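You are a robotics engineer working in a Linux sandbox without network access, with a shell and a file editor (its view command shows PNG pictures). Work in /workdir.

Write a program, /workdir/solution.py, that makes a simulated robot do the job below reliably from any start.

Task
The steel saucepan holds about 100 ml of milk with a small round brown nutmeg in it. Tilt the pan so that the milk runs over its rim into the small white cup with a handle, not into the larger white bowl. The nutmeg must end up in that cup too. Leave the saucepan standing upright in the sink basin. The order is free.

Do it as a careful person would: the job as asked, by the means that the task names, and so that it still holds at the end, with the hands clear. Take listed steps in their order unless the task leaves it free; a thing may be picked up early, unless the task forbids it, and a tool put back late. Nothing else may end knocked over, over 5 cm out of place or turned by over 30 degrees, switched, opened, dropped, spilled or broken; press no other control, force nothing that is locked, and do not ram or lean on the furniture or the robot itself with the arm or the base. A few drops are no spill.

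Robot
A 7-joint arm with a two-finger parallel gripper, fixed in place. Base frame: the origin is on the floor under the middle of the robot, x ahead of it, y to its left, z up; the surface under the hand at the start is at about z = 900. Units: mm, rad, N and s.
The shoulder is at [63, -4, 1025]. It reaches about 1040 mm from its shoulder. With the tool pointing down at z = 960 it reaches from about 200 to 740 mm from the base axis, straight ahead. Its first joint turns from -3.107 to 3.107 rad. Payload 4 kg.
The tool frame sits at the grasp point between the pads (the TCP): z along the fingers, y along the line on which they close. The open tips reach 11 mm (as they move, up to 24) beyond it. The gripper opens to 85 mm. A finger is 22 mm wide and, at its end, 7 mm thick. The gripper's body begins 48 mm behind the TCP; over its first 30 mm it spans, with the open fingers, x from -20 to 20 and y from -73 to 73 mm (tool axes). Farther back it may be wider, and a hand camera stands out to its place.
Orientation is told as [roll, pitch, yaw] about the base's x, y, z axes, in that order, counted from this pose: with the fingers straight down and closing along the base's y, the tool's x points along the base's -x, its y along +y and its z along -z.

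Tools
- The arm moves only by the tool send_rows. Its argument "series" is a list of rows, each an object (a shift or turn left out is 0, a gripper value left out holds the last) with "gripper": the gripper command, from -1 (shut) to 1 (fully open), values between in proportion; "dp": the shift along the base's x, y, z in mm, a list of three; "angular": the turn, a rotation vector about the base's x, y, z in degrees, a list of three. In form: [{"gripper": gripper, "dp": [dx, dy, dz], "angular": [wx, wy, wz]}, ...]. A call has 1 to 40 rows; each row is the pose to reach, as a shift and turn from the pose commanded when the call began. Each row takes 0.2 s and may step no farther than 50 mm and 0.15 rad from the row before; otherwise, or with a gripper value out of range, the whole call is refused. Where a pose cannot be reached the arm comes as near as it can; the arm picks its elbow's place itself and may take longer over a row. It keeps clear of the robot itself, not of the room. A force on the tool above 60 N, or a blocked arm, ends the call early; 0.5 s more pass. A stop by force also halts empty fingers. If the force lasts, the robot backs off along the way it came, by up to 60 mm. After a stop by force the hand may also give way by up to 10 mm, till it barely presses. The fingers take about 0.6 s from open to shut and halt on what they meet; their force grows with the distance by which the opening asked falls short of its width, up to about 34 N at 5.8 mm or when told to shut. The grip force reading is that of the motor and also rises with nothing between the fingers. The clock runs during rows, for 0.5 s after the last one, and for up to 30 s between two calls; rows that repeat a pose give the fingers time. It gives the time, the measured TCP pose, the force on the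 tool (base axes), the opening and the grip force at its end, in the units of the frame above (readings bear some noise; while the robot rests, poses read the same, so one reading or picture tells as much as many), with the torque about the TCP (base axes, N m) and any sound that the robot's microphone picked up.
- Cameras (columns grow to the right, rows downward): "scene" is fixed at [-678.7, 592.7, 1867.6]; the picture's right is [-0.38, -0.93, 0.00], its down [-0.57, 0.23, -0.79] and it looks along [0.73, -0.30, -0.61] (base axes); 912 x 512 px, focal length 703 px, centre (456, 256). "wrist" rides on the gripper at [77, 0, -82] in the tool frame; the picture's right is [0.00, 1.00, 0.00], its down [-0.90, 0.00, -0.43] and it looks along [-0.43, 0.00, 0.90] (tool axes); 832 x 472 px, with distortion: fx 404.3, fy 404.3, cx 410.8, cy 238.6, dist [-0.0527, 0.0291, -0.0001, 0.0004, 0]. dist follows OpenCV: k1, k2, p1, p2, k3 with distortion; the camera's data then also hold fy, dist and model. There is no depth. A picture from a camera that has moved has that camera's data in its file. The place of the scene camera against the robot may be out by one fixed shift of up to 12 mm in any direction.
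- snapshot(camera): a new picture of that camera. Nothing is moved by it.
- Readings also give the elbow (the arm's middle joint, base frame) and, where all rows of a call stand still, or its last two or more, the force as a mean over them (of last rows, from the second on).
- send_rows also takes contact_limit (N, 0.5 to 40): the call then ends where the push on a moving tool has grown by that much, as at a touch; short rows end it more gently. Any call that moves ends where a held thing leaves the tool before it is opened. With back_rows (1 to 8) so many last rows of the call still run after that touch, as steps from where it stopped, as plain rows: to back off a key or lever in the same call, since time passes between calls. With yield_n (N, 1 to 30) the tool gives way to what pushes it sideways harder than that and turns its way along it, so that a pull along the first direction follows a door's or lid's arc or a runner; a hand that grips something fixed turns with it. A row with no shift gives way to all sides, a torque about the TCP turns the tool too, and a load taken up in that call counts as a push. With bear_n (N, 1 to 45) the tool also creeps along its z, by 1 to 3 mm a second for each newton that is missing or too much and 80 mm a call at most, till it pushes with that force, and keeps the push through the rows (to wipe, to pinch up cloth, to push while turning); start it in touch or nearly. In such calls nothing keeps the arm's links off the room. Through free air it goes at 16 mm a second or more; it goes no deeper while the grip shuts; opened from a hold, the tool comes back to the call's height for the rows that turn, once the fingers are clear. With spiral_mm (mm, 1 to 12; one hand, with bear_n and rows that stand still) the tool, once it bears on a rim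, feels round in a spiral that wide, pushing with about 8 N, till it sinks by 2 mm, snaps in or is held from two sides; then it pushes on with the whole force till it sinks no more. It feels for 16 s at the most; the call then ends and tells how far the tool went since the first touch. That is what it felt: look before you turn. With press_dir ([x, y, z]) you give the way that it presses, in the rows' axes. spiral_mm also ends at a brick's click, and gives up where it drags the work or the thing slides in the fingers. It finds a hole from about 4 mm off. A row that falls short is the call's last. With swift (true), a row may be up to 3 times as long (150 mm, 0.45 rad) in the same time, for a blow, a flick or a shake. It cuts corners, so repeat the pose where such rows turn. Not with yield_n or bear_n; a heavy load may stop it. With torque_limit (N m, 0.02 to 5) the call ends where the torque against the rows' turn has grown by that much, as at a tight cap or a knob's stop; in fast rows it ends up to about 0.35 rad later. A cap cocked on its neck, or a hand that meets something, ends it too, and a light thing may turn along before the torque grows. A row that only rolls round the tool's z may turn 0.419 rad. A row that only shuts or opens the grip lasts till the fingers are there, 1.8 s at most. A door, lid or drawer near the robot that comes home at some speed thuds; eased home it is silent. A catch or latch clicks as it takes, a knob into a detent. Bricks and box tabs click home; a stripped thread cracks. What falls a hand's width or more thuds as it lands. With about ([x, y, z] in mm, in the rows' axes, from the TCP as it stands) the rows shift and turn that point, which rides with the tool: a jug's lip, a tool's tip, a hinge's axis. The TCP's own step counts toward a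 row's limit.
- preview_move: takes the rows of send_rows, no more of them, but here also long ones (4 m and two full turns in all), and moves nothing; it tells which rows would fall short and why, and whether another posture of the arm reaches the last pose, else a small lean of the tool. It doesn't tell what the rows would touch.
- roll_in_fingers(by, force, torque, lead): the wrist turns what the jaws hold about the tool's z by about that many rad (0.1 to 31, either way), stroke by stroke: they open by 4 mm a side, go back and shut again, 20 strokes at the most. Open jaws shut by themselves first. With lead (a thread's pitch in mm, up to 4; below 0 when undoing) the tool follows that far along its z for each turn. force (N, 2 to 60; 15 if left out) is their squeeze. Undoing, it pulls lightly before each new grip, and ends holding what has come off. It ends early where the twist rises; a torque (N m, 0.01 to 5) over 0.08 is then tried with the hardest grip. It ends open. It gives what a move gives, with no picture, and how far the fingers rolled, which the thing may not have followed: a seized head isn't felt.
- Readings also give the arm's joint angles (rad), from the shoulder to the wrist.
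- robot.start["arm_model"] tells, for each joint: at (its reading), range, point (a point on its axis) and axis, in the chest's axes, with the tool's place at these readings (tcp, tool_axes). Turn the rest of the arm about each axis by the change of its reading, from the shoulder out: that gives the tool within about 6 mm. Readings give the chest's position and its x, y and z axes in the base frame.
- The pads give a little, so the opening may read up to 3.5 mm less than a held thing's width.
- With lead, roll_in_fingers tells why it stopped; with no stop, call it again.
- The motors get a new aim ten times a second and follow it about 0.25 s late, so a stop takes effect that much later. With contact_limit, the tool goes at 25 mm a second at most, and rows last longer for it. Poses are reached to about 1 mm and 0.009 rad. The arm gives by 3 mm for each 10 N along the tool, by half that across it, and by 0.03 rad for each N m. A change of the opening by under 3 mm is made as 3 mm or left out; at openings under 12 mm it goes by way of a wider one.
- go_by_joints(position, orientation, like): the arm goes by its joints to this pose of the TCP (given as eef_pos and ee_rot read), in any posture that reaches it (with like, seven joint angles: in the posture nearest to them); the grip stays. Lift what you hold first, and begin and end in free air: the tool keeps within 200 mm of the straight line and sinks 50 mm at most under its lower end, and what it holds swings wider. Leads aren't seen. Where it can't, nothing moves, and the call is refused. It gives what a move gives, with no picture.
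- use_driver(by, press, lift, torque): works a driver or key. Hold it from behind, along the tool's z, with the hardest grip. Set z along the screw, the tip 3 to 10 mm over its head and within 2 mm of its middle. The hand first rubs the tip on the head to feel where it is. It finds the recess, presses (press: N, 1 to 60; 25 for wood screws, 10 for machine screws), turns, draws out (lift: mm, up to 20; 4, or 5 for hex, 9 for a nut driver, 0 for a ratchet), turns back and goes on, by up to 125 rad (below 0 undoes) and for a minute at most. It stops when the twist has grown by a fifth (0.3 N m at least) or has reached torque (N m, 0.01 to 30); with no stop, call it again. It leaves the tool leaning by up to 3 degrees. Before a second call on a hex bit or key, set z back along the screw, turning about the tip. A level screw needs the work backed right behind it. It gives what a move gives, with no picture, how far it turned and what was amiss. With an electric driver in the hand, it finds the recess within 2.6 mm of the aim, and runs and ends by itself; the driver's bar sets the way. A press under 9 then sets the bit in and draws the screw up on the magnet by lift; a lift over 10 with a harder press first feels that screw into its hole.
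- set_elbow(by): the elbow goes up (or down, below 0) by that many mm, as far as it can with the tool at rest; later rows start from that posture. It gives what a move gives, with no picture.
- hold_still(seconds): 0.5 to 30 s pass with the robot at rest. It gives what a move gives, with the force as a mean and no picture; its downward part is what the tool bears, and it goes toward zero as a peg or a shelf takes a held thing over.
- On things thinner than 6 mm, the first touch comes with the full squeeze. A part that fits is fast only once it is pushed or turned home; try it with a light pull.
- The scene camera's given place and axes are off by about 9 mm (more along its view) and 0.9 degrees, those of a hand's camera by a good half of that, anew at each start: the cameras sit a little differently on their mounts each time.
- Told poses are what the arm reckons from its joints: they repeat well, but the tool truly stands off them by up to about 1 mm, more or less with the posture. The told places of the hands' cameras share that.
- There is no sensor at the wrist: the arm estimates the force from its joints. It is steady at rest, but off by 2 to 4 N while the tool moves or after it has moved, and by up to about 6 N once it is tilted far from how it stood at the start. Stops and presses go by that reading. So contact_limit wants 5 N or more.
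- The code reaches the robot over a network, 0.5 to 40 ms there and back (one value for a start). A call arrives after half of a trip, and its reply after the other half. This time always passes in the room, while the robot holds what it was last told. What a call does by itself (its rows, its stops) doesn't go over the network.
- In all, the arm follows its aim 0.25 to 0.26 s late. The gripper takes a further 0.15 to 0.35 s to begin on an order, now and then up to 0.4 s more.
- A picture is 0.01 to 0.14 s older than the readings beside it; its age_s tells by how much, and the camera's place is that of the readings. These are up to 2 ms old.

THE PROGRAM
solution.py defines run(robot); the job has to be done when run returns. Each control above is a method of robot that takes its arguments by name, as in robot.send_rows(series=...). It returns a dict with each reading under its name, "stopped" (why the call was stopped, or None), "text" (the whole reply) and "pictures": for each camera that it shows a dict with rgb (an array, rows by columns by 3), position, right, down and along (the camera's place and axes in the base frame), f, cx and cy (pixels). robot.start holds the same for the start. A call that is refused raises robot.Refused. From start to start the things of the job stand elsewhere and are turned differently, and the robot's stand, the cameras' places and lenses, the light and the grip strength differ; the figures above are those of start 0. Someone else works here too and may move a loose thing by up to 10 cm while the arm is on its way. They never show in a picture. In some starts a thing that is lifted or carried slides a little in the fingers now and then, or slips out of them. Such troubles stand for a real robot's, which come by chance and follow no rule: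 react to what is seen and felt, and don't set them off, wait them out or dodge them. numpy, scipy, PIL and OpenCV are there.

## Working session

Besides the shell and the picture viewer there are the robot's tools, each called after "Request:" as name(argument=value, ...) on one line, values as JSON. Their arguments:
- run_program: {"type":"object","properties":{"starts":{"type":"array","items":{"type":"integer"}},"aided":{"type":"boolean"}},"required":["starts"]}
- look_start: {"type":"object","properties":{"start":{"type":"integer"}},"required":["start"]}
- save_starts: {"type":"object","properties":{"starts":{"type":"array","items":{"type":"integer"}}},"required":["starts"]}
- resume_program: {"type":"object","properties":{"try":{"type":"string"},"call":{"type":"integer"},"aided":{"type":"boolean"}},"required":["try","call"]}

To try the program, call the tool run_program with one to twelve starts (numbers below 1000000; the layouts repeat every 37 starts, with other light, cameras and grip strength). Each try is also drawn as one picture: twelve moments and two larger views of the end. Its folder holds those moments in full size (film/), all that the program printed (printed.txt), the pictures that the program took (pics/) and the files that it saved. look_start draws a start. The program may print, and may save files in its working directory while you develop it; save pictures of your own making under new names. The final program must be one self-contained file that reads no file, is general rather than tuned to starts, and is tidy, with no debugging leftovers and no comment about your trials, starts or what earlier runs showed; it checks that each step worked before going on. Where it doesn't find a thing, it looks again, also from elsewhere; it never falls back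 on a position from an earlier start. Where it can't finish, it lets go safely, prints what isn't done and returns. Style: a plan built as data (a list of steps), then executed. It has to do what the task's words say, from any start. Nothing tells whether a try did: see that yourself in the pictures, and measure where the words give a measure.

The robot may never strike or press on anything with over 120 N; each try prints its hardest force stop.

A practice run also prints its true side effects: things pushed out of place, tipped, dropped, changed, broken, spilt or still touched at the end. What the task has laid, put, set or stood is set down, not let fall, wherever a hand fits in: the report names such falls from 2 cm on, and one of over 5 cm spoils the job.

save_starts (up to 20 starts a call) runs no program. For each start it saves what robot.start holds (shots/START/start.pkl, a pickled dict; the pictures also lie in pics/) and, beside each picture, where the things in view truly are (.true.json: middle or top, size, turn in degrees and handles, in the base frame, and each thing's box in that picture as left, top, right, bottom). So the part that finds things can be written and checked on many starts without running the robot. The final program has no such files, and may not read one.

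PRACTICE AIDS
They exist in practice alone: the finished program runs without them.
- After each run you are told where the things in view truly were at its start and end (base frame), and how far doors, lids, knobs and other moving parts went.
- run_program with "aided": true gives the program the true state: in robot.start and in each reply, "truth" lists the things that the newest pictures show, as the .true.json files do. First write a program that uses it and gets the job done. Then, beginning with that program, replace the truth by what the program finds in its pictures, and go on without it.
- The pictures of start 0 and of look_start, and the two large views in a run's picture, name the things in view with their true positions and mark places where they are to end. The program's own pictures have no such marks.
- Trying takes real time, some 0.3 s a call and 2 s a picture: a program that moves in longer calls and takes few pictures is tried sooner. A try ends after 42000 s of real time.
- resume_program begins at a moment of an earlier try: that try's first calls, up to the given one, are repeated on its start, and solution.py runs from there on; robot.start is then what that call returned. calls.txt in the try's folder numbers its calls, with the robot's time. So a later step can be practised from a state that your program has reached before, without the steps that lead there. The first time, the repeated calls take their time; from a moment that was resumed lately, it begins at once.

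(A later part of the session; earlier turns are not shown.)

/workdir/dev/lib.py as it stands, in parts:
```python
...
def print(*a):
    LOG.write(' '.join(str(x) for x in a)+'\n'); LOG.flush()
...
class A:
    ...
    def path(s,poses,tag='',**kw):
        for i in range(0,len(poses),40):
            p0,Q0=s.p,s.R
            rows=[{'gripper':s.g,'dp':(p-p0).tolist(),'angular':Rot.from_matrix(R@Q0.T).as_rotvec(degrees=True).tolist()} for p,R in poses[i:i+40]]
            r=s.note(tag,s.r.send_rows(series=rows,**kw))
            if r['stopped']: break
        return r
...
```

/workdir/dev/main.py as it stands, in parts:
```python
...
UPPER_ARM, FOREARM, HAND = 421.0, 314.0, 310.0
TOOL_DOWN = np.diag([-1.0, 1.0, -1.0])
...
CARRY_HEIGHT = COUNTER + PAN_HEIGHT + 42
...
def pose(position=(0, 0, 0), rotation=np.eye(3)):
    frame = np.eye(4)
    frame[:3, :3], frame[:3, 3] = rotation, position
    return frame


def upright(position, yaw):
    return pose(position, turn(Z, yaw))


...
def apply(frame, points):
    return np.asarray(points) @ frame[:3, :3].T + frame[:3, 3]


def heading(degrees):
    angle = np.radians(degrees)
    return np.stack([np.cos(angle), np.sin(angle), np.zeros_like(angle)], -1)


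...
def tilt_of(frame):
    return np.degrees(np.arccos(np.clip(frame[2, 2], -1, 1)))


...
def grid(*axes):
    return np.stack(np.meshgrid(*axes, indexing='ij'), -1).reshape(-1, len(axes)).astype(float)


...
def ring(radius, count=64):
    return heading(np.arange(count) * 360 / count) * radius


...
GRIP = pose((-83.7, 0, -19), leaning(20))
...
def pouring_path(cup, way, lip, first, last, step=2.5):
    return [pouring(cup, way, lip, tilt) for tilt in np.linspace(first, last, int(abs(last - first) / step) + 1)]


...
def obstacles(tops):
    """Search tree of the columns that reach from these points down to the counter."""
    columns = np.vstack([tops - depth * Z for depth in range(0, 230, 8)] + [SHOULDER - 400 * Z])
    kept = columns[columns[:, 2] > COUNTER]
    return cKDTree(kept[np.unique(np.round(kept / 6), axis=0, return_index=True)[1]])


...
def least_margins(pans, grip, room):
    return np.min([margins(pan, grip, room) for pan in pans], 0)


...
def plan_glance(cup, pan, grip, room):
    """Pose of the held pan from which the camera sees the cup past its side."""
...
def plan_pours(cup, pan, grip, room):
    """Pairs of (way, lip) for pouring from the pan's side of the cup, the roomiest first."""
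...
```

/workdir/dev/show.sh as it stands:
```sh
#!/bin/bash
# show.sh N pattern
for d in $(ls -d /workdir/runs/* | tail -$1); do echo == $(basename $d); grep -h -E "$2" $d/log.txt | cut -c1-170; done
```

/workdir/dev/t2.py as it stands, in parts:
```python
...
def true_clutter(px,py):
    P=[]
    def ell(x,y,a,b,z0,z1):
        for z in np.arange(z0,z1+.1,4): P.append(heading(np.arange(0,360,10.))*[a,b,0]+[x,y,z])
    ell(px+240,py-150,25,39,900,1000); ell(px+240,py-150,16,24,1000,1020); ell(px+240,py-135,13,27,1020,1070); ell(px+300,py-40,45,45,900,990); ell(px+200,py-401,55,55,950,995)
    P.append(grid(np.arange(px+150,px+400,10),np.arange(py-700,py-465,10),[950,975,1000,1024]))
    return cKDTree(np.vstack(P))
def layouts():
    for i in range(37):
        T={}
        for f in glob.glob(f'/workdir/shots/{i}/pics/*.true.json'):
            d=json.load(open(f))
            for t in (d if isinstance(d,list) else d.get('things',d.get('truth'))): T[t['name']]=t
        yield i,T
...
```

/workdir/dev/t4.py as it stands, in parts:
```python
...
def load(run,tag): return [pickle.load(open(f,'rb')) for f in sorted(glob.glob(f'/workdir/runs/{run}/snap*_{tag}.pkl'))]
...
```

```bash
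cd /workdir; echo == 34; sed -n '1,/STEP calibrate/p' runs/012_start34/log.txt | grep -E "^  st|TROUBLE" | cut -c1-230; echo == 66; sed -n '/STEP map_clutter/,$p' runs/012_start66/log.txt | grep -v -E "^ look|LOC|HANDLE" | cut -c1-260
```

```text
== 34
  st 1.4 rows2 [375.5, 24.4, 1229.3] [-0.002, 0.0, -0.002] F [-0.1, 0.1, 0.0] w 85.1 q [2.0, -0.382, 1.307, 1.257, 0.4, 1.958, 2.587] el [132.1, -133.0, 1417.9] 
  st 10.3 ('position', [365.80284304334094, 70.00000000000001, 1222.8386522290727]) [365.5, 70.1, 1222.9] [0.0, 0.447, -3.139] F [-2.6, -0.5, 2.2] w 85.1 q [0.091, -0.291, -0.169, 1.618, 0.066, 1.381, -0.262] el [-61.0, -15.9, 142
  st 11.4 rows3 [390.9, 95.3, 1222.5] [0.002, 0.445, -3.138] F [-2.0, -1.5, 1.7] w 85.1 q [0.094, -0.213, -0.243, 1.564, 0.098, 1.365, -0.34] el [-30.1, -14.0, 1435.9] 
  st 12.7 rows4 [340.1, 44.7, 1222.7] [-0.004, 0.445, 3.136] F [-0.4, 0.0, 1.4] w 85.1 q [0.087, -0.365, -0.096, 1.662, 0.044, 1.405, -0.185] el [-90.0, -18.0, 1418.0] 
  st 17.7 rows25 [468.2, -131.2, 1222.9] [-0.032, 0.497, -1.675] F [-2.8, -1.4, -1.7] w 85.1 q [-0.834, 0.513, -0.527, 0.784, -0.255, 2.051, 1.719] el [192.1, -155.1, 1393.0] 
TROUBLE calibrate a pose was out of reach
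  st 18.6 rows2 [468.4, -131.0, 1222.8] [-0.031, 0.499, -1.674] F [-2.7, -1.2, -1.6] w 85.1 q [-0.834, 0.513, -0.524, 0.784, -0.255, 2.051, 1.721] el [192.1, -155.1, 1393.0] 
  st 19.5 rows2 [468.4, -131.0, 1222.9] [-0.031, 0.499, -1.674] F [-2.6, -1.2, -1.7] w 85.1 q [-0.834, 0.513, -0.524, 0.784, -0.255, 2.051, 1.721] el [192.1, -155.1, 1393.0] 
  st 25.9 ('position', [365.80284304334094, 70.00000000000001, 1222.8386522290727]) [365.7, 70.3, 1222.9] [-0.003, 0.447, 3.138] F [0.5, -1.0, 1.1] w 85.1 q [0.065, -0.293, -0.182, 1.618, 0.054, 1.379, -0.251] el [-62.3, -12.9, 14
  st 27.0 rows3 [390.9, 95.6, 1222.3] [0.005, 0.442, -3.14] F [-1.7, -0.5, 2.3] w 85.1 q [0.07, -0.211, -0.264, 1.56, 0.094, 1.368, -0.337] el [-29.0, -12.1, 1436.0] 
  st 28.3 rows4 [339.9, 44.5, 1222.7] [-0.007, 0.45, 3.14] F [-0.3, -0.4, 1.8] w 85.1 q [0.065, -0.37, -0.101, 1.665, 0.03, 1.4, -0.168] el [-92.0, -15.1, 1417.0] 
  st 33.0 rows25 [471.1, -136.1, 1223.6] [-0.016, 0.501, -1.63] F [-2.9, -0.8, -1.9] w 85.1 q [2.096, -0.607, 2.105, 0.784, 0.016, 2.053, 1.611] el [191.0, -196.1, 1373.0] 
TROUBLE calibrate a pose was out of reach
  st 33.9 rows2 [470.9, -136.1, 1223.8] [-0.016, 0.501, -1.632] F [-2.9, -0.9, -1.9] w 85.1 q [2.094, -0.606, 2.103, 0.785, 0.016, 2.053, 1.611] el [190.9, -196.1, 1374.1] 
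  st 34.8 rows2 [470.9, -136.1, 1223.7] [-0.016, 0.501, -1.632] F [-2.8, -0.8, -2.0] w 85.1 q [2.094, -0.607, 2.103, 0.785, 0.016, 2.053, 1.611] el [190.9, -196.1, 1374.1] 
  st 41.3 ('position', [365.80284304334094, 70.00000000000001, 1222.8386522290727]) [366.4, 70.0, 1222.7] [0.0, 0.448, -3.138] F [-1.5, -0.8, 2.2] w 85.1 q [0.072, -0.291, -0.178, 1.618, 0.058, 1.375, -0.25] el [-60.9, -13.8, 1427
  st 42.4 rows3 [390.3, 95.8, 1222.3] [0.0, 0.44, 3.138] F [-2.4, -0.4, 1.6] w 85.1 q [0.075, -0.211, -0.257, 1.562, 0.091, 1.37, -0.34] el [-29.0, -12.1, 1436.0] 
  st 43.8 rows4 [340.7, 43.9, 1223.3] [-0.003, 0.445, 3.138] F [-0.7, -0.4, 0.9] w 85.1 q [0.07, -0.365, -0.101, 1.66, 0.035, 1.405, -0.171] el [-90.0, -15.8, 1418.2] 
  st 48.4 rows25 [470.6, -136.5, 1223.7] [-0.016, 0.51, -1.635] F [-3.0, -1.1, -0.6] w 85.1 q [2.058, -0.651, 1.943, 0.789, 0.103, 2.049, 1.538] el [189.8, -215.2, 1362.9] 
TROUBLE calibrate a pose was out of reach
  st 49.4 rows2 [470.3, -136.3, 1224.1] [-0.016, 0.508, -1.637] F [-2.8, -1.0, -0.7] w 85.1 q [2.056, -0.649, 1.943, 0.791, 0.103, 2.049, 1.538] el [188.9, -214.0, 1364.1] 
  st 50.2 rows2 [470.3, -136.4, 1224.1] [-0.016, 0.508, -1.637] F [-2.8, -1.0, -0.6] w 85.1 q [2.056, -0.649, 1.943, 0.791, 0.103, 2.049, 1.538] el [188.9, -214.0, 1364.1] 
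  st 56.3 ('position', [365.80284304334094, 70.00000000000001, 1222.8386522290727]) [366.1, 70.2, 1222.4] [-0.002, 0.448, 3.141] F [-1.0, -1.7, 2.5] w 85.1 q [0.07, -0.293, -0.182, 1.62, 0.058, 1.375, -0.253] el [-62.2, -14.0, 142
  st 57.4 rows3 [390.7, 94.8, 1223.3] [0.002, 0.445, 3.141] F [-1.2, -1.9, 1.5] w 85.1 q [0.073, -0.215, -0.257, 1.562, 0.091, 1.367, -0.335] el [-30.0, -12.0, 1435.9] 
  st 58.8 rows4 [339.8, 44.9, 1223.1] [0.0, 0.445, 3.141] F [-0.3, -0.9, 1.9] w 85.1 q [0.068, -0.365, -0.108, 1.66, 0.038, 1.405, -0.175] el [-90.2, -16.2, 1418.0] 
  st 61.2 rows6 [331.1, -65.3, 1222.8] [0.0, 0.444, 3.142] F [-1.8, 0.8, 1.8] w 85.1 q [0.082, -0.396, 0.251, 1.67, 0.023, 1.417, 0.171] el [-100.0, -19.1, 1413.9] 
  st 62.6 rows4 [281.0, -115.0, 1222.1] [0.0, 0.445, 3.142] F [0.0, -0.6, 1.4] w 85.1 q [0.086, -0.489, 0.403, 1.688, 0.052, 1.482, 0.321] el [-134.1, -22.9, 1397.0] 
  st 66.5 rows14 [337.5, 177.0, 1120.8] [-0.002, 0.531, -2.065] F [-3.3, -1.9, -0.3] w 85.1 q [0.545, -0.269, 0.255, 1.97, -0.347, 1.072, 0.904] el [-30.9, -62.1, 1431.1] 
  st 71.5 rows20 [334.8, 289.3, 1119.8] [0.005, 0.532, 2.119] F [1.1, 0.3, 2.5] w 85.1 q [0.663, 0.483, -0.81, 1.272, 0.693, 1.932, -2.395] el [216.0, 111.9, 1398.9] 
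  st 74.5 rows11 [304.2, 231.5, 1120.9] [-0.002, 0.534, -3.117] F [-1.5, 0.1, 2.8] w 85.1 q [0.271, -0.208, -0.721, 1.881, 0.33, 1.127, -1.077] el [-26.0, -31.0, 1436.0] 
== 66
STEP map_clutter 44.5 cpu 2.23 offset [2.4, -2.8, 5.6] cuperr [-0.9, -0.7]
  st 49.5 rows12 [304.5, 128.1, 1120.7] [0.0, 0.534, -3.128] F [-0.1, -1.0, 0.7] w 85.3 q [0.625, -0.398, -0.18, 2.042, 0.333, 1.124, -0.878] el [-70.0, -100.1, 1411.9] 
  st 51.1 rows2 [304.5, 128.1, 1120.8] [-0.002, 0.534, -3.128] F [-0.1, -0.9, 0.6] w 48.3 q [0.627, -0.398, -0.178, 2.04, 0.333, 1.124, -0.878] el [-69.9, -101.0, 1411.8] 
  st 53.3 rows8 [271.3, 129.1, 1005.2] [0.002, 0.352, -3.131] F [-0.8, -0.1, 0.2] w 48.1 q [0.644, -0.288, -0.166, 2.288, 0.26, 0.906, -0.935] el [-33.1, -76.8, 1428.2] 
  st 56.3 rows12 [270.8, 129.8, 960.8] [0.004, 0.352, -3.131] F [-0.9, -0.8, 0.8] w 48.1 q [0.613, -0.211, -0.215, 2.405, 0.321, 0.728, -1.035] el [-10.1, -56.0, 1435.9] 
  st 58.0 rows2 [270.6, 130.0, 961.5] [0.002, 0.347, -3.131] F [0.8, 0.0, 0.2] w 27.3 q [0.614, -0.211, -0.208, 2.4, 0.314, 0.733, -1.025] el [-10.1, -56.0, 1435.9] 
  st 60.3 rows9 [290.4, 129.3, 961.4] [0.004, 0.346, -3.133] F [-0.4, 0.3, 1.4] w 27.3 q [0.593, -0.173, -0.164, 2.375, 0.323, 0.707, -0.972] el [3.1, -45.1, 1439.0] 
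  st 61.8 rows2 [290.3, 129.3, 961.5] [0.004, 0.347, -3.133] F [1.6, 0.8, 0.3] w 21.6 q [0.593, -0.173, -0.166, 2.375, 0.323, 0.707, -0.976] el [2.1, -46.2, 1439.1] 
STEP grip_pan 61.8 cpu 0.5 offset [2.0, -1.9, 6.3] cuperr [-0.9, -0.7]
  st 64.0 rows6 [290.3, 129.9, 980.3] [-0.007, 0.349, -3.135] F [-0.1, 0.6, -6.5] w 21.6 q [0.6, -0.215, -0.148, 2.335, 0.284, 0.775, -0.922] el [-11.9, -56.0, 1435.9] 
SLIDE lift_pan [-1.0, -0.1, -1.8, -1.1, -0.6, -0.0] 0.69
  st 66.0 rows5 [291.1, 129.4, 1005.1] [-0.007, 0.333, -3.135] F [-0.8, -0.2, -6.1] w 21.6 q [0.609, -0.246, -0.117, 2.258, 0.237, 0.881, -0.846] el [-22.1, -63.1, 1433.1] 
SLIDE lift_pan [-0.5, 0.2, -1.5, -0.9, -0.4, -0.2] 0.68
STEP lift_pan 66.0 cpu 0.82 offset [2.0, -1.9, 6.3] cuperr [-0.9, -0.7]
ROUTE via [408.0, 111.0, 1022.0] 20 to [442.0, 93.0, 1022.0] 40 [78.0, 204.0, 75.0, 27.0, 128.0] 0.05
  st 69.4 rows11 [379.1, 38.9, 1004.4] [-0.005, 0.33, -2.452] F [-0.4, 1.4, -5.3] w 21.6 q [0.904, -0.173, 0.892, 2.159, -0.105, 0.84, 0.749] el [23.8, -58.1, 1440.0] 
SLIDE check_cup [-1.0, 0.1, 0.2, 0.3, -0.4, 0.2] 0.69
STEP check_cup 69.4 cpu 0.62 offset [2.0, -1.9, 6.3] cuperr [-1.5, -0.5]
POUR [-81.0, -15.0] [157.0, 20.0, 9.0, 6.0, 97.0] 0.67
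ROUTE via [436.0, 92.0, 1013.0] -13 to [430.0, 91.0, 1005.0] -66 [86.0, 157.0, 107.0, 26.0, 109.0] 0.05
  st 76.0 rows24 [395.1, 166.8, 985.5] [-0.014, 0.356, 1.999] F [-0.5, -0.8, -5.5] w 21.6 q [0.74, 0.276, 0.0, 1.808, 0.372, 1.183, -2.044] el [147.9, 72.9, 1430.0] 
SLIDE aim_pan [0.4, 0.2, -1.5, -0.6, -0.6, 0.0] 0.68
  st 80.5 rows18 [407.4, 96.5, 1100.1] [-0.204, -0.417, 1.999] F [-0.3, 0.7, -5.0] w 21.6 q [0.133, 0.082, 0.281, 1.707, -0.487, 1.426, -0.949] el [96.0, -1.0, 1444.1] 
SLIDE aim_pan [-0.0, 0.2, -1.7, -1.2, -0.7, 0.1] 0.68
  st 83.5 rows10 [415.5, 45.3, 1121.9] [-0.271, -0.6, 2.035] F [0.0, 2.9, -4.7] w 21.6 q [-0.068, 0.187, 0.386, 1.621, -0.646, 1.663, -0.688] el [140.0, -10.9, 1438.1] 
SLIDE aim_pan [0.2, 0.2, 0.1, -0.4, -0.5, 0.1] 0.69
STEP aim_pan 83.5 cpu 2.17 offset [2.0, -1.9, 6.3] cuperr [-1.5, -0.5]
  st 91.8 rows36 [428.5, -33.7, 1130.8] [-0.723, -1.182, 2.398] F [0.9, 4.3, -2.8] w 21.6 q [-0.841, 0.609, -0.223, 1.485, -0.815, 1.951, -0.579] el [216.2, -182.0, 1371.1] 
SLIDE pour_milk [-0.2, 0.2, 0.8, 0.1, -0.3, 0.0] 0.79
STEP pour_milk 91.8 cpu 0.46 offset [2.0, -1.9, 6.3] cuperr [-1.5, -0.5]
  st 99.4 rows32 [440.0, -105.5, 1127.9] [-2.185, -1.265, -2.48] F [0.2, 6.9, -1.2] w 21.6 q [-1.216, 1.122, -0.892, 1.339, -0.703, 1.892, -0.88] el [182.9, -356.0, 1211.1] stopped in row 32: the arm was blocked (forearm on something outside); the commanded po
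TROUBLE pour_nutmeg stopped in row 32: the arm was blocked (forearm on something outside); the commanded pose is now the measured one
  st 106.9 rows35 [395.6, 167.7, 985.1] [-0.009, 0.344, 1.997] F [0.0, 0.6, -3.8] w 21.6 q [0.11, 0.403, -0.85, 1.777, 0.621, 1.328, -2.316] el [221.1, 10.1, 1413.8] 
ROUTE via [402.0, 111.0, 1013.0] -32 to [374.0, 130.0, 1022.0] 0 [77.0, 158.0, 89.0, 27.0, 108.0] 0.04
  st 110.8 rows16 [290.6, 128.9, 1002.7] [0.002, 0.353, -3.136] F [-1.0, -0.1, -5.5] w 21.6 q [0.026, -0.295, -0.552, 2.264, 0.052, 0.833, -0.606] el [-65.1, -10.2, 1427.0] 
  st 112.1 rows4 [290.3, 129.4, 979.5] [-0.009, 0.355, -3.141] F [-0.4, -0.8, -4.2] w 21.6 q [0.009, -0.26, -0.588, 2.328, 0.072, 0.733, -0.646] el [-51.1, -7.0, 1430.9] 
  st 115.3 rows20 [290.7, 129.1, 961.5] [-0.005, 0.354, -3.141] F [-1.5, 1.6, -2.5] w 21.6 q [-0.021, -0.222, -0.642, 2.372, 0.115, 0.658, -0.709] el [-35.9, -5.1, 1434.0] stopped in row 13: the force on the tool changed by as much as was asked; the commanded 
  st 116.7 rows2 [290.7, 129.1, 961.6] [-0.005, 0.356, -3.141] F [-0.1, 0.7, 1.0] w 55.1 q [-0.021, -0.222, -0.642, 2.372, 0.115, 0.658, -0.709] el [-35.9, -5.1, 1434.0] 
  st 118.6 rows7 [273.6, 128.7, 1009.1] [-0.005, 0.356, -3.139] F [0.4, -0.5, -1.3] w 55.1 q [0.056, -0.354, -0.529, 2.271, 0.016, 0.876, -0.59] el [-89.1, -15.0, 1417.9] 
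  st 120.1 rows2 [273.9, 128.7, 1007.8] [-0.005, 0.356, -3.139] F [-0.2, -1.2, -0.9] w 85.3 q [0.054, -0.353, -0.531, 2.274, 0.016, 0.873, -0.592] el [-88.1, -14.0, 1417.9] 
  st 122.5 rows9 [273.0, 128.8, 1130.5] [-0.007, 0.351, -3.14] F [0.1, 0.6, -0.3] w 85.3 q [0.089, -0.414, -0.403, 1.913, -0.005, 1.299, -0.483] el [-110.9, -21.1, 1409.0] 
  st 123.4 rows2 [273.0, 128.9, 1130.3] [-0.007, 0.351, -3.14] F [0.1, 0.5, -0.3] w 85.3 q [0.089, -0.414, -0.403, 1.913, -0.003, 1.297, -0.483] el [-110.0, -21.0, 1409.0] 
  st 124.3 rows2 [273.0, 128.9, 1130.3] [-0.007, 0.351, -3.14] F [0.0, 0.5, -0.3] w 85.3 q [0.089, -0.414, -0.403, 1.913, -0.003, 1.297, -0.483] el [-110.0, -21.0, 1409.0] 
  st 125.8 ('position', [365.80284304334094, 70.00000000000001, 1222.8386522290727]) [366.2, 69.3, 1223.0] [-0.002, 0.443, -3.141] F [-1.7, -0.2, -1.3] w 85.3 q [0.065, -0.29, -0.18, 1.614, 0.054, 1.382, -0.246] el [-61.0, -12.9, 1427.9] 
STEP get_ready 125.8 cpu 0.0 offset [2.0, -1.9, 6.3] cuperr [-1.5, -0.5]
  st 127.0 rows3 [390.4, 96.4, 1222.7] [0.0, 0.443, -3.141] F [-1.5, -1.1, 0.5] w 85.3 q [0.068, -0.213, -0.264, 1.562, 0.089, 1.365, -0.337] el [-30.0, -12.1, 1436.1] 
MOVED find_pan 127.0 saucepan [428.0, -11.0, 1118.0] -159.0 [305.0, 129.0, 940.0] -180.0
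  st 128.4 rows4 [340.3, 45.0, 1222.9] [-0.004, 0.447, 3.142] F [0.0, 0.5, -0.1] w 85.3 q [0.063, -0.367, -0.108, 1.662, 0.033, 1.401, -0.169] el [-89.9, -14.9, 1416.8] 
STEP find_pan 128.4 cpu 0.55 offset [2.0, -1.9, 6.3] cuperr [-1.5, -0.5]
  st 130.2 rows4 [391.5, 94.6, 1222.5] [0.0, 0.443, -3.142] F [-0.5, 1.0, -0.2] w 85.3 q [0.063, -0.213, -0.26, 1.562, 0.087, 1.365, -0.33] el [-30.1, -11.2, 1435.9] 
  st 131.7 rows4 [340.0, 44.9, 1222.8] [0.007, 0.448, -3.138] F [-1.8, 0.0, 1.2] w 85.3 q [0.058, -0.367, -0.119, 1.662, 0.04, 1.403, -0.173] el [-91.0, -14.1, 1417.1] 
WHITE True [182.5, 164.5, 151.0] 77.0
  st 134.5 rows9 [422.2, -55.3, 1124.0] [-0.002, 0.447, 3.138] F [0.6, -0.4, 0.0] w 85.3 q [0.026, -0.194, 0.209, 1.873, -0.047, 1.021, 0.201] el [-20.0, -8.1, 1438.0] 
STEP find_cup 134.5 cpu 0.58 offset [2.0, -1.9, 6.3] cuperr [0.7, 0.4]
  st 136.3 rows6 [452.0, -78.9, 1222.5] [-0.002, 0.445, 3.14] F [-0.2, -0.3, 0.8] w 85.3 q [0.01, -0.101, 0.267, 1.482, -0.087, 1.328, 0.262] el [19.1, -6.0, 1444.0] 
  st 137.7 rows4 [517.5, -54.6, 1223.0] [0.0, 0.445, 3.14] F [-0.5, 0.0, 0.1] w 85.3 q [0.044, 0.042, 0.23, 1.347, -0.091, 1.316, 0.185] el [79.0, -4.9, 1444.9] 
  st 139.2 rows4 [519.5, -16.0, 1223.0] [0.0, 0.447, 3.14] F [1.0, -0.8, -0.2] w 85.3 q [0.11, 0.037, 0.173, 1.353, -0.033, 1.307, 0.061] el [77.0, -3.9, 1445.2] 
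  st 140.8 rows4 [455.3, 12.5, 1222.7] [0.002, 0.442, -3.135] F [-0.1, -0.7, -0.4] w 85.3 q [0.159, -0.112, 0.099, 1.492, 0.035, 1.319, -0.052] el [15.0, -13.0, 1442.9] 
  st 142.2 rows4 [472.7, -33.8, 1222.4] [0.0, 0.439, 3.138] F [-0.9, 0.0, 1.4] w 85.3 q [0.101, -0.07, 0.201, 1.454, -0.03, 1.318, 0.101] el [33.1, -7.9, 1444.8] 
STEP map_clutter 142.2 cpu 2.09 offset [2.0, -1.9, 6.3] cuperr [0.7, 0.4]
  st 147.0 rows12 [308.0, 128.0, 1120.3] [0.002, 0.541, -3.121] F [-0.5, 0.6, 0.6] w 85.3 q [0.188, -0.445, -0.389, 2.04, 0.134, 1.054, -0.6] el [-118.9, -40.0, 1404.0] 
  st 148.7 rows2 [307.9, 128.0, 1120.4] [0.002, 0.541, -3.121] F [-0.4, 0.6, 0.6] w 48.1 q [0.188, -0.445, -0.387, 2.04, 0.133, 1.054, -0.599] el [-118.9, -40.0, 1404.0] 
  st 150.8 rows8 [275.8, 127.1, 1005.5] [0.002, 0.346, 3.142] F [-0.6, -0.6, 0.8] w 48.1 q [0.173, -0.316, -0.461, 2.272, 0.086, 0.874, -0.679] el [-70.0, -28.9, 1424.1] 
  st 153.8 rows12 [276.1, 128.1, 961.8] [0.002, 0.346, 3.142] F [-0.5, 0.7, -0.1] w 48.1 q [0.131, -0.234, -0.555, 2.384, 0.15, 0.695, -0.794] el [-39.0, -19.1, 1433.0] 
  st 155.3 rows2 [276.2, 128.2, 961.9] [0.002, 0.346, 3.142] F [-0.5, 0.8, -0.1] w 27.3 q [0.131, -0.234, -0.555, 2.384, 0.15, 0.695, -0.794] el [-39.0, -19.1, 1433.0] 
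  st 157.6 rows9 [295.2, 128.3, 960.7] [0.0, 0.354, 3.14] F [-1.5, -0.8, 0.6] w 27.3 q [0.105, -0.188, -0.548, 2.368, 0.19, 0.661, -0.794] el [-21.0, -15.1, 1436.9] 
  st 158.9 rows2 [295.2, 128.2, 960.7] [-0.002, 0.353, 3.14] F [-0.1, -0.8, -0.1] w 21.6 q [0.106, -0.188, -0.548, 2.367, 0.188, 0.663, -0.794] el [-21.0, -15.1, 1438.1] 
STEP grip_pan 158.9 cpu 0.47 offset [2.1, -2.2, 6.7] cuperr [0.7, 0.4]
  st 160.9 rows6 [295.3, 128.3, 981.1] [0.0, 0.347, 3.141] F [-0.9, -0.9, -6.1] w 21.6 q [0.127, -0.229, -0.499, 2.313, 0.138, 0.75, -0.719] el [-36.8, -18.9, 1434.0] 
SLIDE lift_pan [-0.0, 0.0, 0.1, -0.2, 0.0, 0.0] 0.72
  st 162.7 rows4 [295.5, 128.0, 1003.2] [-0.001, 0.349, 3.14] F [-0.7, 0.5, -4.8] w 21.6 q [0.141, -0.265, -0.463, 2.257, 0.106, 0.836, -0.667] el [-51.0, -21.8, 1430.1] 
SLIDE lift_pan [-0.0, 0.0, 0.2, 0.3, -0.2, 0.3] 0.73
STEP lift_pan 162.7 cpu 0.77 offset [2.1, -2.2, 6.7] cuperr [0.7, 0.4]
ROUTE via [411.0, 111.0, 1022.0] 20 to [444.0, 94.0, 1022.0] 40 [73.0, 210.0, 78.0, 27.0, 126.0] 0.04
  st 165.9 rows10 [379.1, 40.0, 1002.6] [-0.004, 0.357, -2.452] F [-1.4, -0.7, -3.6] w 21.6 q [0.6, -0.134, 0.653, 2.178, -0.218, 0.822, 0.876] el [20.1, -35.0, 1442.2] 
SLIDE check_cup [-0.3, -0.0, 0.5, 0.2, -0.3, 0.3] 0.71
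STEP check_cup 165.9 cpu 0.66 offset [2.1, -2.2, 6.7] cuperr [0.1, -0.6]
POUR [-80.0, -15.0] [152.0, 17.0, 9.0, 7.0, 97.0] 0.62
ROUTE via [437.0, 92.0, 1014.0] -13 to [430.0, 91.0, 1005.0] -65 [87.0, 157.0, 107.0, 27.0, 109.0] 0.04
  st 172.5 rows23 [395.7, 167.0, 985.6] [-0.009, 0.347, 2.005] F [-0.2, -1.1, -3.3] w 21.6 q [0.609, 0.283, -0.157, 1.798, 0.403, 1.201, -2.07] el [158.8, 62.0, 1429.0] 
SLIDE aim_pan [0.6, 0.0, 0.2, 0.5, -0.0, 0.3] 0.7
  st 176.8 rows17 [407.0, 97.0, 1098.8] [-0.192, -0.403, 2.004] F [0.1, 1.2, -5.2] w 21.6 q [-0.009, 0.087, 0.108, 1.695, -0.457, 1.421, -0.976] el [97.0, -6.1, 1444.0] 
SLIDE aim_pan [0.7, -0.1, 1.0, 0.5, -0.0, 0.3] 0.76
  st 179.5 rows9 [415.5, 47.6, 1120.6] [-0.243, -0.569, 2.025] F [-0.4, 2.5, -3.3] w 21.6 q [-0.182, 0.176, 0.206, 1.606, -0.592, 1.628, -0.754] el [133.1, -19.0, 1439.1] 
SLIDE aim_pan [0.8, -0.1, 1.5, 0.6, -0.2, 0.6] 0.75
STEP aim_pan 179.5 cpu 1.8 offset [2.1, -2.2, 6.7] cuperr [0.1, -0.6]
  st 187.8 rows37 [429.7, -32.7, 1131.6] [-0.693, -1.164, 2.384] F [0.0, 6.3, -3.2] w 21.6 q [-0.84, 0.606, -0.237, 1.47, -0.801, 1.948, -0.59] el [214.9, -181.1, 1372.0] 
SLIDE pour_milk [0.2, 0.1, 2.0, 1.1, -0.1, 0.4] 0.78
STEP pour_milk 187.8 cpu 0.37 offset [2.1, -2.2, 6.7] cuperr [0.1, -0.6]
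  st 195.1 rows32 [442.3, -104.9, 1128.0] [-2.215, -1.281, -2.443] F [1.3, 6.9, -2.5] w 21.6 q [-1.211, 1.136, -0.908, 1.323, -0.693, 1.888, -0.915] el [186.1, -358.0, 1207.0] 
TROUBLE pour_nutmeg a pose was out of reach
  st 202.7 rows35 [396.0, 166.7, 973.9] [-0.015, 0.339, 1.978] F [-0.2, -0.6, -4.6] w 21.6 q [0.124, 0.407, -0.82, 1.801, 0.621, 1.29, -2.337] el [222.1, 13.0, 1413.1] 
```

```bash
cd /workdir/dev; ./show.sh 17 'LOC find_pan|HANDLE' | tr '\n' ';' | sed 's/;==/\n==/g' | cut -c1-600; python3 - <<'EOF'
import pickle,glob,numpy as np
exec(open('main.py').read())
tool=pose([440.0, -105.5, 1127.9],Rotation.from_euler('xyz',[-2.185, -1.265, -2.48]).as_matrix()@TOOL_DOWN)
print('wrist',apply(tool,-HAND*Z), 'tilt',tilt_of(tool@np.linalg.inv(GRIP)))
st=pickle.load(open('../shots/29/start.pkl','rb')); print([ (j['range']) for j in st['arm_model']['joints']] if 'joints' in st['arm_model'] else st['arm_model'])
S=[pickle.load(open(f,'rb')) for f in sorted(glob.glob('../runs/012_start34/snap*_find_pan.pkl'))]
cv2.imwrite('m.png',np.vstack([np.hstack([S[0]['rgb'],S[1]['rgb']]),np.hstack([S[-2]['rgb'],S[-1]['rgb']])])[:,:,::-1])
EOF
ls ../runs/012_start66 ../runs/012_start66/film | head -80 | tr '\n' ' '
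```

```text
== 010_start26;LOC find_pan pan [372.5, 231.9, 995.6] [0.67, 0.78] ok;HANDLE None;LOC find_pan pan [497.3, -185.8, 985.5] [0.45, 0.48] NO;LOC find_pan pan [365.2, -194.6, 983.1] [0.35, 0.29] NO;LOC find_pan pan [374.2, 233.3, 992.8] [0.83, 0.7] ok;HANDLE 2.0;HANDLE -0.5;HANDLE 70.0
== 010_start29;LOC find_pan pan [368.4, 132.7, 988.4] [0.75, 0.73] ok;HANDLE 0.5;HANDLE -0.5;LOC find_pan pan [375.5, 135.3, 977.2] [0.74, 0.72] ok;HANDLE -1.5;HANDLE -2.5;LOC find_pan pan [379.8, 136.8, 975.5] [0.77, 0.72] ok;HANDLE -2.0
== 010_start4;LOC find_pan pan [420.7, 126.0, 982.4] [0.74, 0.72] ok;HANDLE 0.5;HANDLE 0.0;HANDLE 69.5
== 011_start1;LOC find_pan pan [367.5, 127.6, 980.6] [0.76, 0.73] ok;HANDLE 1.0;HANDLE 0.5;HANDLE 70.5
== 011_start16;LOC find_pan pan [371.6, 179.0, 973.4] [0.69, 0.68] ok;HANDLE None;LOC find_pan pan [500.7, -243.2, 965.7] [0.52, 0.43] NO;LOC find_pan pan [508.3, -238.6, 957.7] [0.37, 0.39] NO;LOC find_pan pan [370.4, 179.2, 976.0] [0.79, 0.8] ok;HANDLE 1.5;HANDLE 0.5;HANDLE 70.0
== 011_start19;LOC find_pan pan [372.7, 179.0, 983.9] [0.7, 0.7] ok;HANDLE -30.0;HANDLE -0.5;HANDLE 71.0
== 011_start29;LOC find_pan pan [367.6, 133.4, 987.0] [0.76, 0.74] ok;HANDLE 0.5;HANDLE -0.5
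== 011_start6;LOC find_pan pan [472.0, 170.5, 970.2] [0.68, 0.74] ok;HANDLE 2.5;HANDLE 1.0;HANDLE 71.0
== 011_start8;LOC find_pan pan [469.4, 177.5, 976.5] [0.71, 0.77] ok;HANDLE 1.0;HANDLE -1.0
== 012_start2;LOC find_pan pan [418.0, 178.4, 974.9] [0.69, 0.73] ok;HANDLE 2.0;HANDLE 0.5;HANDLE 71.0
== 012_start29;LOC find_pan pan [368.1, 132.2, 988.9] [0.76, 0.73] ok;HANDLE 0.0;HANDLE -0.5;HANDLE 70.5
== 012_start34;LOC find_pan pan [368.8, 230.5, 975.5] [0.66, 0.75] ok;HANDLE None;LOC find_pan pan [496.1, -186.3, 965.7] [0.5, 0.54] ok;HANDLE 74.5;LOC find_pan pan [368.9, 230.4, 975.8] [0.65, 0.76] ok;HANDLE None;LOC find_pan pan [495.8, -186.2, 966.3] [0.51, 0.53] ok;HANDLE 74.5;LOC find_pan pan [369.1, 231.4, 974.3] [0.65, 0.75] ok;HANDLE None;LOC find_pan pan [496.2, -186.4, 965.6] [0.5, 0.54] ok;HANDLE 74.0;LOC find_pan pan [368.7, 230.9, 975.2] [0.66, 0.73] ok;HANDLE None;LOC find_pan pan [495.9, -185.3, 966.8] [0.5, 0.54] ok;HANDLE None;LOC find_pan pan [365.4, -140.2, 966.4] [0.37, 0
== 012_start38;LOC find_pan pan [366.8, 128.4, 982.4] [0.77, 0.71] ok;HANDLE 0.5;HANDLE -0.5;HANDLE 70.5
== 012_start45;LOC find_pan pan [470.5, 188.9, 977.8] [0.73, 0.79] ok;HANDLE 1.5;HANDLE 0.0;HANDLE 70.5
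== 012_start5;LOC find_pan pan [417.5, 181.3, 977.7] [0.74, 0.75] ok;HANDLE 1.5;HANDLE 0.0;HANDLE 70.5
== 012_start66;LOC find_pan pan [364.9, 126.4, 981.9] [0.72, 0.71] ok;HANDLE 1.0;HANDLE 0.5;LOC find_pan pan [373.4, 128.5, 974.9] [0.79, 0.77] ok;HANDLE 1.0;HANDLE 0.0
== 012_start8;LOC find_pan pan [469.5, 177.3, 976.7] [0.7, 0.76] ok;HANDLE 0.5;HANDLE -1.0;HANDLE 69.5;
wrist [ 461.22465323 -410.05987958 1074.11530102] tilt 119.28727357956346
{'at': [-0.10245, 0.01134, 0.15464, 1.41668, -0.00175, 1.71444, -2.88503], 'range': [[-3.05433, 3.05433], [-2.19911, 2.19911], [-3.05433, 3.05433], [0.03491, 2.53073], [-3.05433, 3.05433], [-2.04204, 2.04204], [-3.05433, 3.05433]], 'point': [[60.0, 0.0, -128.4], [59.4, -5.3, 0.0], [61.2, -11.9, 210.4], [65.1, -6.0, 420.7], [266.3, -52.3, 450.4], [367.8, -78.7, 465.5], [367.7, -78.5, 298.1]], 'axis': [[0.0, 0.0, 1.0], [0.1023, 0.9948, 0.0], [-0.0112, 0.0012, -0.9999], [0.2543, 0.9671, -0.0017], [-0.9573, 0.2514, -0.1425], [0.254, 0.9672, 0.0], [0.0006, -0.0002, 1.0]], 'slides': [False, False, False, False, False, False, False], 'tcp': [367.6, -78.5, 156.0], 'tool_axes': [[-1.0, 0.0002, 0.0006], [0.0002, 1.0, 0.0002], [-0.0006, 0.0002, -1.0]]}
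../runs/012_start66: calls.txt clutter.npy film film.png log.txt pics printed.txt snap00_find_pan.pkl snap01_find_pan.pkl snap02_calibrate.pkl snap03_calibrate.pkl snap04_calibrate.pkl snap05_find_sink.pkl snap06_find_sink.pkl snap07_find_cup.pkl snap08_find_cup.pkl snap09_find_cup.pkl snap10_map_clutter.pkl snap11_map_clutter.pkl snap12_map_clutter.pkl snap13_map_clutter.pkl snap14_map_clutter.pkl snap15_grip_pan.pkl snap16_grip_pan.pkl snap17_grip_pan.pkl snap18_grip_pan.pkl snap19_lift_pan.pkl snap20_lift_pan.pkl snap21_check_cup.pkl snap22_aim_pan.pkl snap23_aim_pan.pkl snap24_aim_pan.pkl snap25_pour_milk.pkl snap26_find_pan.pkl snap27_find_pan.pkl snap28_find_cup.pkl snap29_find_cup.pkl snap30_find_cup.pkl snap31_map_clutter.pkl snap32_map_clutter.pkl snap33_map_clutter.pkl snap34_map_clutter.pkl snap35_map_clutter.pkl snap36_grip_pan.pkl snap37_grip_pan.pkl snap38_grip_pan.pkl snap39_grip_pan.pkl snap40_lift_pan.pkl snap41_lift_pan.pkl snap42_check_cup.pkl snap43_aim_pan.pkl snap44_aim_pan.pkl snap45_aim_pan.pkl snap46_pour_milk.pkl solution.py  ../runs/012_start66/film: 00_0s.png 01_15s.png 02_34s.png 03_50s.png 04_62s.png 05_83s.png 06_99s.png 07_122s.png 08_138s.png 09_155s.png 10_188s.png 11_203s.png 
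```

View /workdir/dev/m.png

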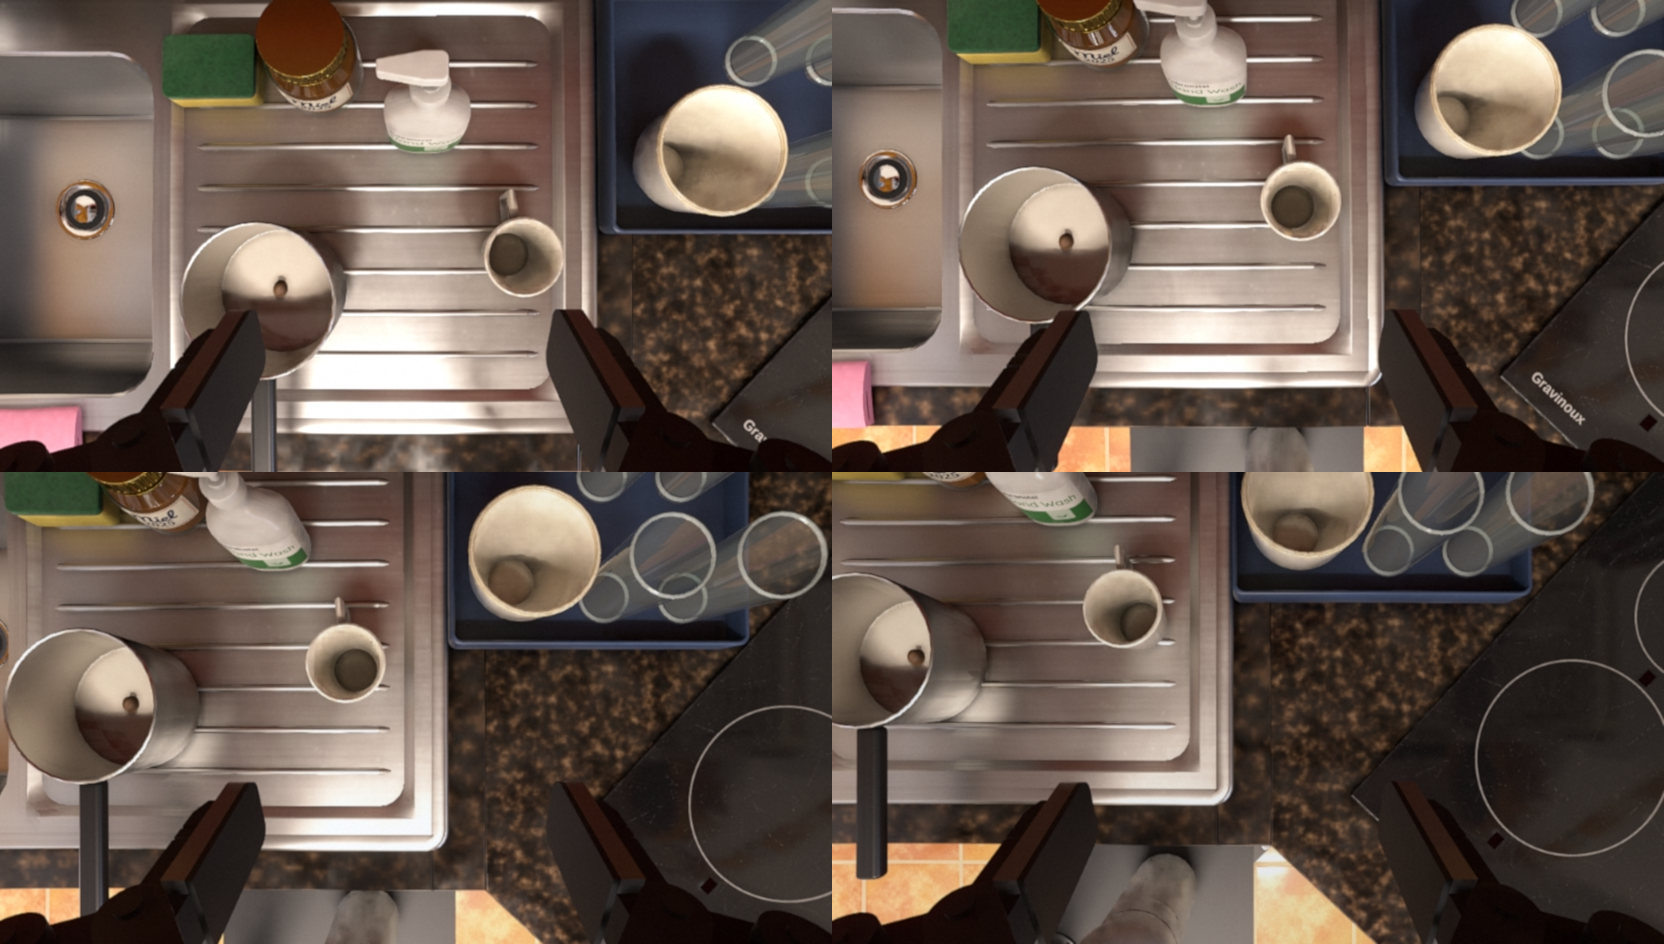

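View /workdir/runs/012_start66/film.png

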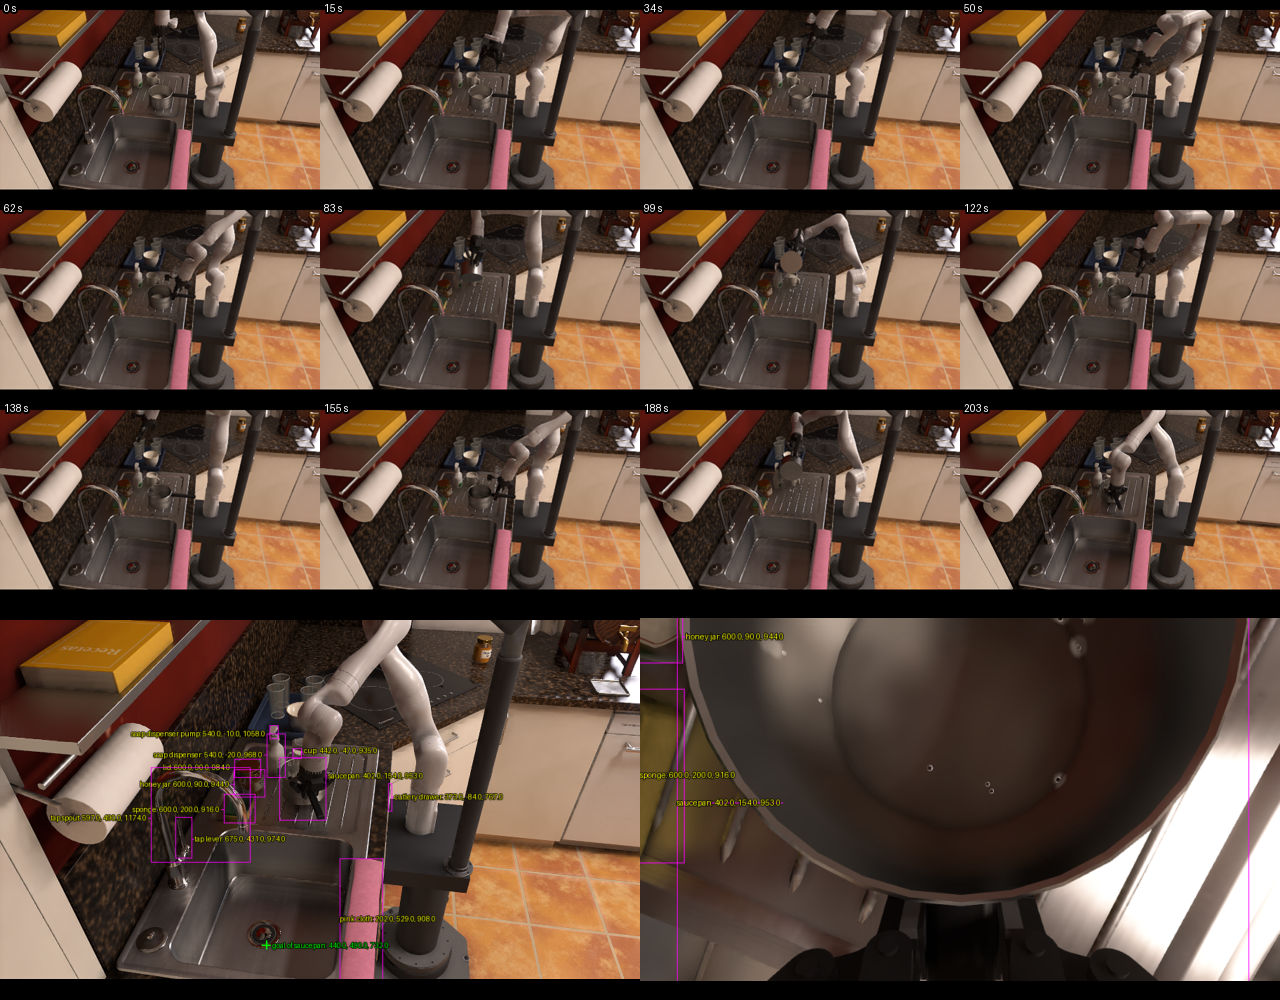

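```bash
cd /workdir/dev; cat > t9.py <<'EOF'
exec(open('t2.py').read().split("if __name__")[0])
for i,T in layouts():
    px,py=T['saucepan']['centre'][:2]; t=T['cup']; cup=np.array(t['centre'])*[1,1,0]+[0,0,971]-15.5*heading(t['yaw'])
    cl=pts+[px,py,0]; tr=true_clutter(px,py)
    plateau=grid(np.arange(100,800,15),np.arange(cup[1]-520,cup[1]-235,15),[1030])
    room=obstacles(cl); room2=obstacles(np.vstack([cl,cup+ring(51)])); room3=cKDTree(np.vstack([room.data,plateau]))
    pan=upright((px+70,py,CARRY_HEIGHT),0); gl=plan_glance(cup,pan,GRIP,room2)
    M=lambda ps,rm: least_margins(ps,GRIP,rm).clip(-99,99).round().astype(int)
    out=[]
    for rm in (room,room3):
        aim=plan_pours(cup,gl,GRIP,rm)[0]; path=pouring_path(cup,*aim,0,122,5); w=apply(path[-1]@GRIP,-HAND*Z)
        out+=[aim.round().astype(int),M(path,rm)[:4],'w',(w-[px,py,0]).round().astype(int),'|']
    print(i,int(px),int(py),*out)
EOF
python3 t9.py
```

```text
0 300 230 [-90  15] [99 56 32 99] w [  43 -551 1049] | [-95 -60] [  5  99  13 -46] w [-196 -489  975] |
1 300 130 [-95  15] [99 43 40 99] w [  48 -508 1049] | [-105  -60] [ 20  99  12 -44] w [-208 -405  975] |
2 350 180 [-85  15] [99 44 40 44] w [  58 -498 1049] | [-100  -60] [ -5  99  31 -50] w [-236 -424  975] |
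3 400 130 [-90 -45] [99 78 37 35] w [ -13 -492 1008] | [-110  -60] [ 86  99  74 -28] w [-138 -397  975] |
4 350 130 [-95 -15] [99 30 22 20] w [  31 -602 1049] | [-105  -60] [ 99  92  25 -47] w [-127 -508  975] |
5 350 180 [-100  -45] [30 99 43 99] w [-153 -425 1008] | [-100  -60] [ -6  99  58 -48] w [-179 -400  975] |
6 400 180 [-95 -45] [99 99 66 24] w [ -30 -442 1008] | [-110  -60] [ 32  99  98 -27] w [-127 -359  975] |
7 350 130 [-100  -15] [99 66 37 52] w [ -24 -535 1049] | [-115  -60] [39 99 54 -5] w [-192 -404  975] |
8 400 180 [-85 -60] [99 67 32 17] w [   1 -549  975] | [-100  -60] [ 99  99  58 -50] w [ -77 -502  975] |
9 300 180 [-90 -15] [99 69 34 25] w [  78 -526 1049] | [-105  -60] [ 27  99  55 -49] w [-111 -426  975] |
10 350 130 [-115  -45] [67 99 34 37] w [-199 -436 1008] | [-115  -60] [ 31  99  46 -19] w [-218 -404  975] |
11 350 180 [-105  -45] [53 99 45 68] w [-141 -444 1008] | [-105  -60] [ 16  99  59 -47] w [-165 -416  975] |
12 400 180 [-95 -45] [99 99 41 51] w [ -65 -505 1008] | [-115  -60] [24 99 88 -5] w [-180 -400  975] |
13 350 180 [-105  -45] [92 99 31 38] w [-132 -487 1008] | [-110  -60] [ 30  99  56 -28] w [-177 -437  975] |
14 400 130 [-110  -45] [38 99 34 99] w [-257 -407 1008] | [-110  -60] [  2  99  48 -27] w [-278 -377  975] |
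15 350 180 [-90 -45] [99 84 25 30] w [  -7 -524 1008] | [-105  -60] [ 74  99  56 -45] w [-110 -451  975] |
16 300 180 [-90 -15] [99 40 17 14] w [  82 -596 1049] | [-100  -60] [ 99  99  13 -48] w [ -84 -516  975] |
17 350 180 [-115  -30] [32 99 37 92] w [-227 -453 1033] | [-105  -60] [  6  99  32 -48] w [-234 -435  975] |
18 400 180 [-105  -45] [84 99 36 86] w [-180 -475 1008] | [-110  -60] [ 21  99  62 -28] w [-225 -426  975] |
19 300 180 [-85 -30] [99 43 11 11] w [  86 -587 1033] | [-95 -60] [ 99  90  14 -45] w [ -40 -527  975] |
20 350 130 [-135  -30] [40 99 41 26] w [-305 -417 1033] | [-135  -30] [40 99 41 26] w [-305 -417 1033] |
21 350 180 [-90 -45] [99 99 38 31] w [  -8 -461 1008] | [-105  -60] [ 25  99  80 -47] w [-112 -387  975] |
22 350 180 [-105  -45] [67 99 39 58] w [-139 -460 1008] | [-110  -60] [  3  99  69 -27] w [-184 -410  975] |
23 350 180 [-105  -15] [99 67 34 34] w [ -72 -599 1049] | [-115  -60] [55 99 37 -4] w [-212 -479  975] |
24 400 230 [-110  -45] [47 99 41 82] w [-230 -506 1008] | [-110  -60] [ 10  99  56 -27] w [-251 -476  975] |
25 400 230 [-85 -45] [99 97 39 62] w [ -13 -509 1008] | [-110  -60] [ -1  99  99 -28] w [-166 -403  975] |
26 300 230 [-95  15] [99 35 25 99] w [  13 -623 1049] | [-125  -30] [18 99 30 23] w [-279 -494 1033] |
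27 300 130 [-110    0] [99 47 31 31] w [ -64 -590 1055] | [-120  -60] [51 99 15  5] w [-237 -438  975] |
28 350 180 [-115  -45] [46 99 33 43] w [-222 -470 1008] | [-115  -60] [ 10  99  47 -19] w [-241 -438  975] |
29 300 130 [-85 -30] [99 45 13  4] w [  91 -532 1033] | [-100  -60] [ 99  99  26 -45] w [ -59 -455  975] |
30 350 230 [-95 -45] [95 99 40 53] w [ -64 -493 1008] | [-105  -60] [  3  99  81 -45] w [-139 -432  975] |
31 300 230 [-95  15] [99 61 33 99] w [  10 -562 1049] | [-125  -15] [-7 95 54 -8] w [-250 -468 1049] |
32 400 230 [-110  -45] [66 99 40 63] w [-213 -520 1008] | [-110  -60] [ 29  99  52 -27] w [-234 -490  975] |
33 300 180 [-125  -30] [34 99 28 30] w [-251 -462 1033] | [-120  -45] [19 99 27 15] w [-256 -452 1008] |
34 300 230 [-95 -15] [99 75 30 28] w [  27 -583 1049] | [-105  -60] [ 28  99  43 -47] w [-131 -489  975] |
35 350 230 [-95 -45] [66 99 40 82] w [ -91 -476 1008] | [-100  -60] [  2  99  71 -49] w [-144 -435  975] |
36 300 230 [-90  15] [99 67 41 99] w [  51 -525 1049] | [-90 -60] [  3  99  18 -43] w [-162 -478  975] |
```

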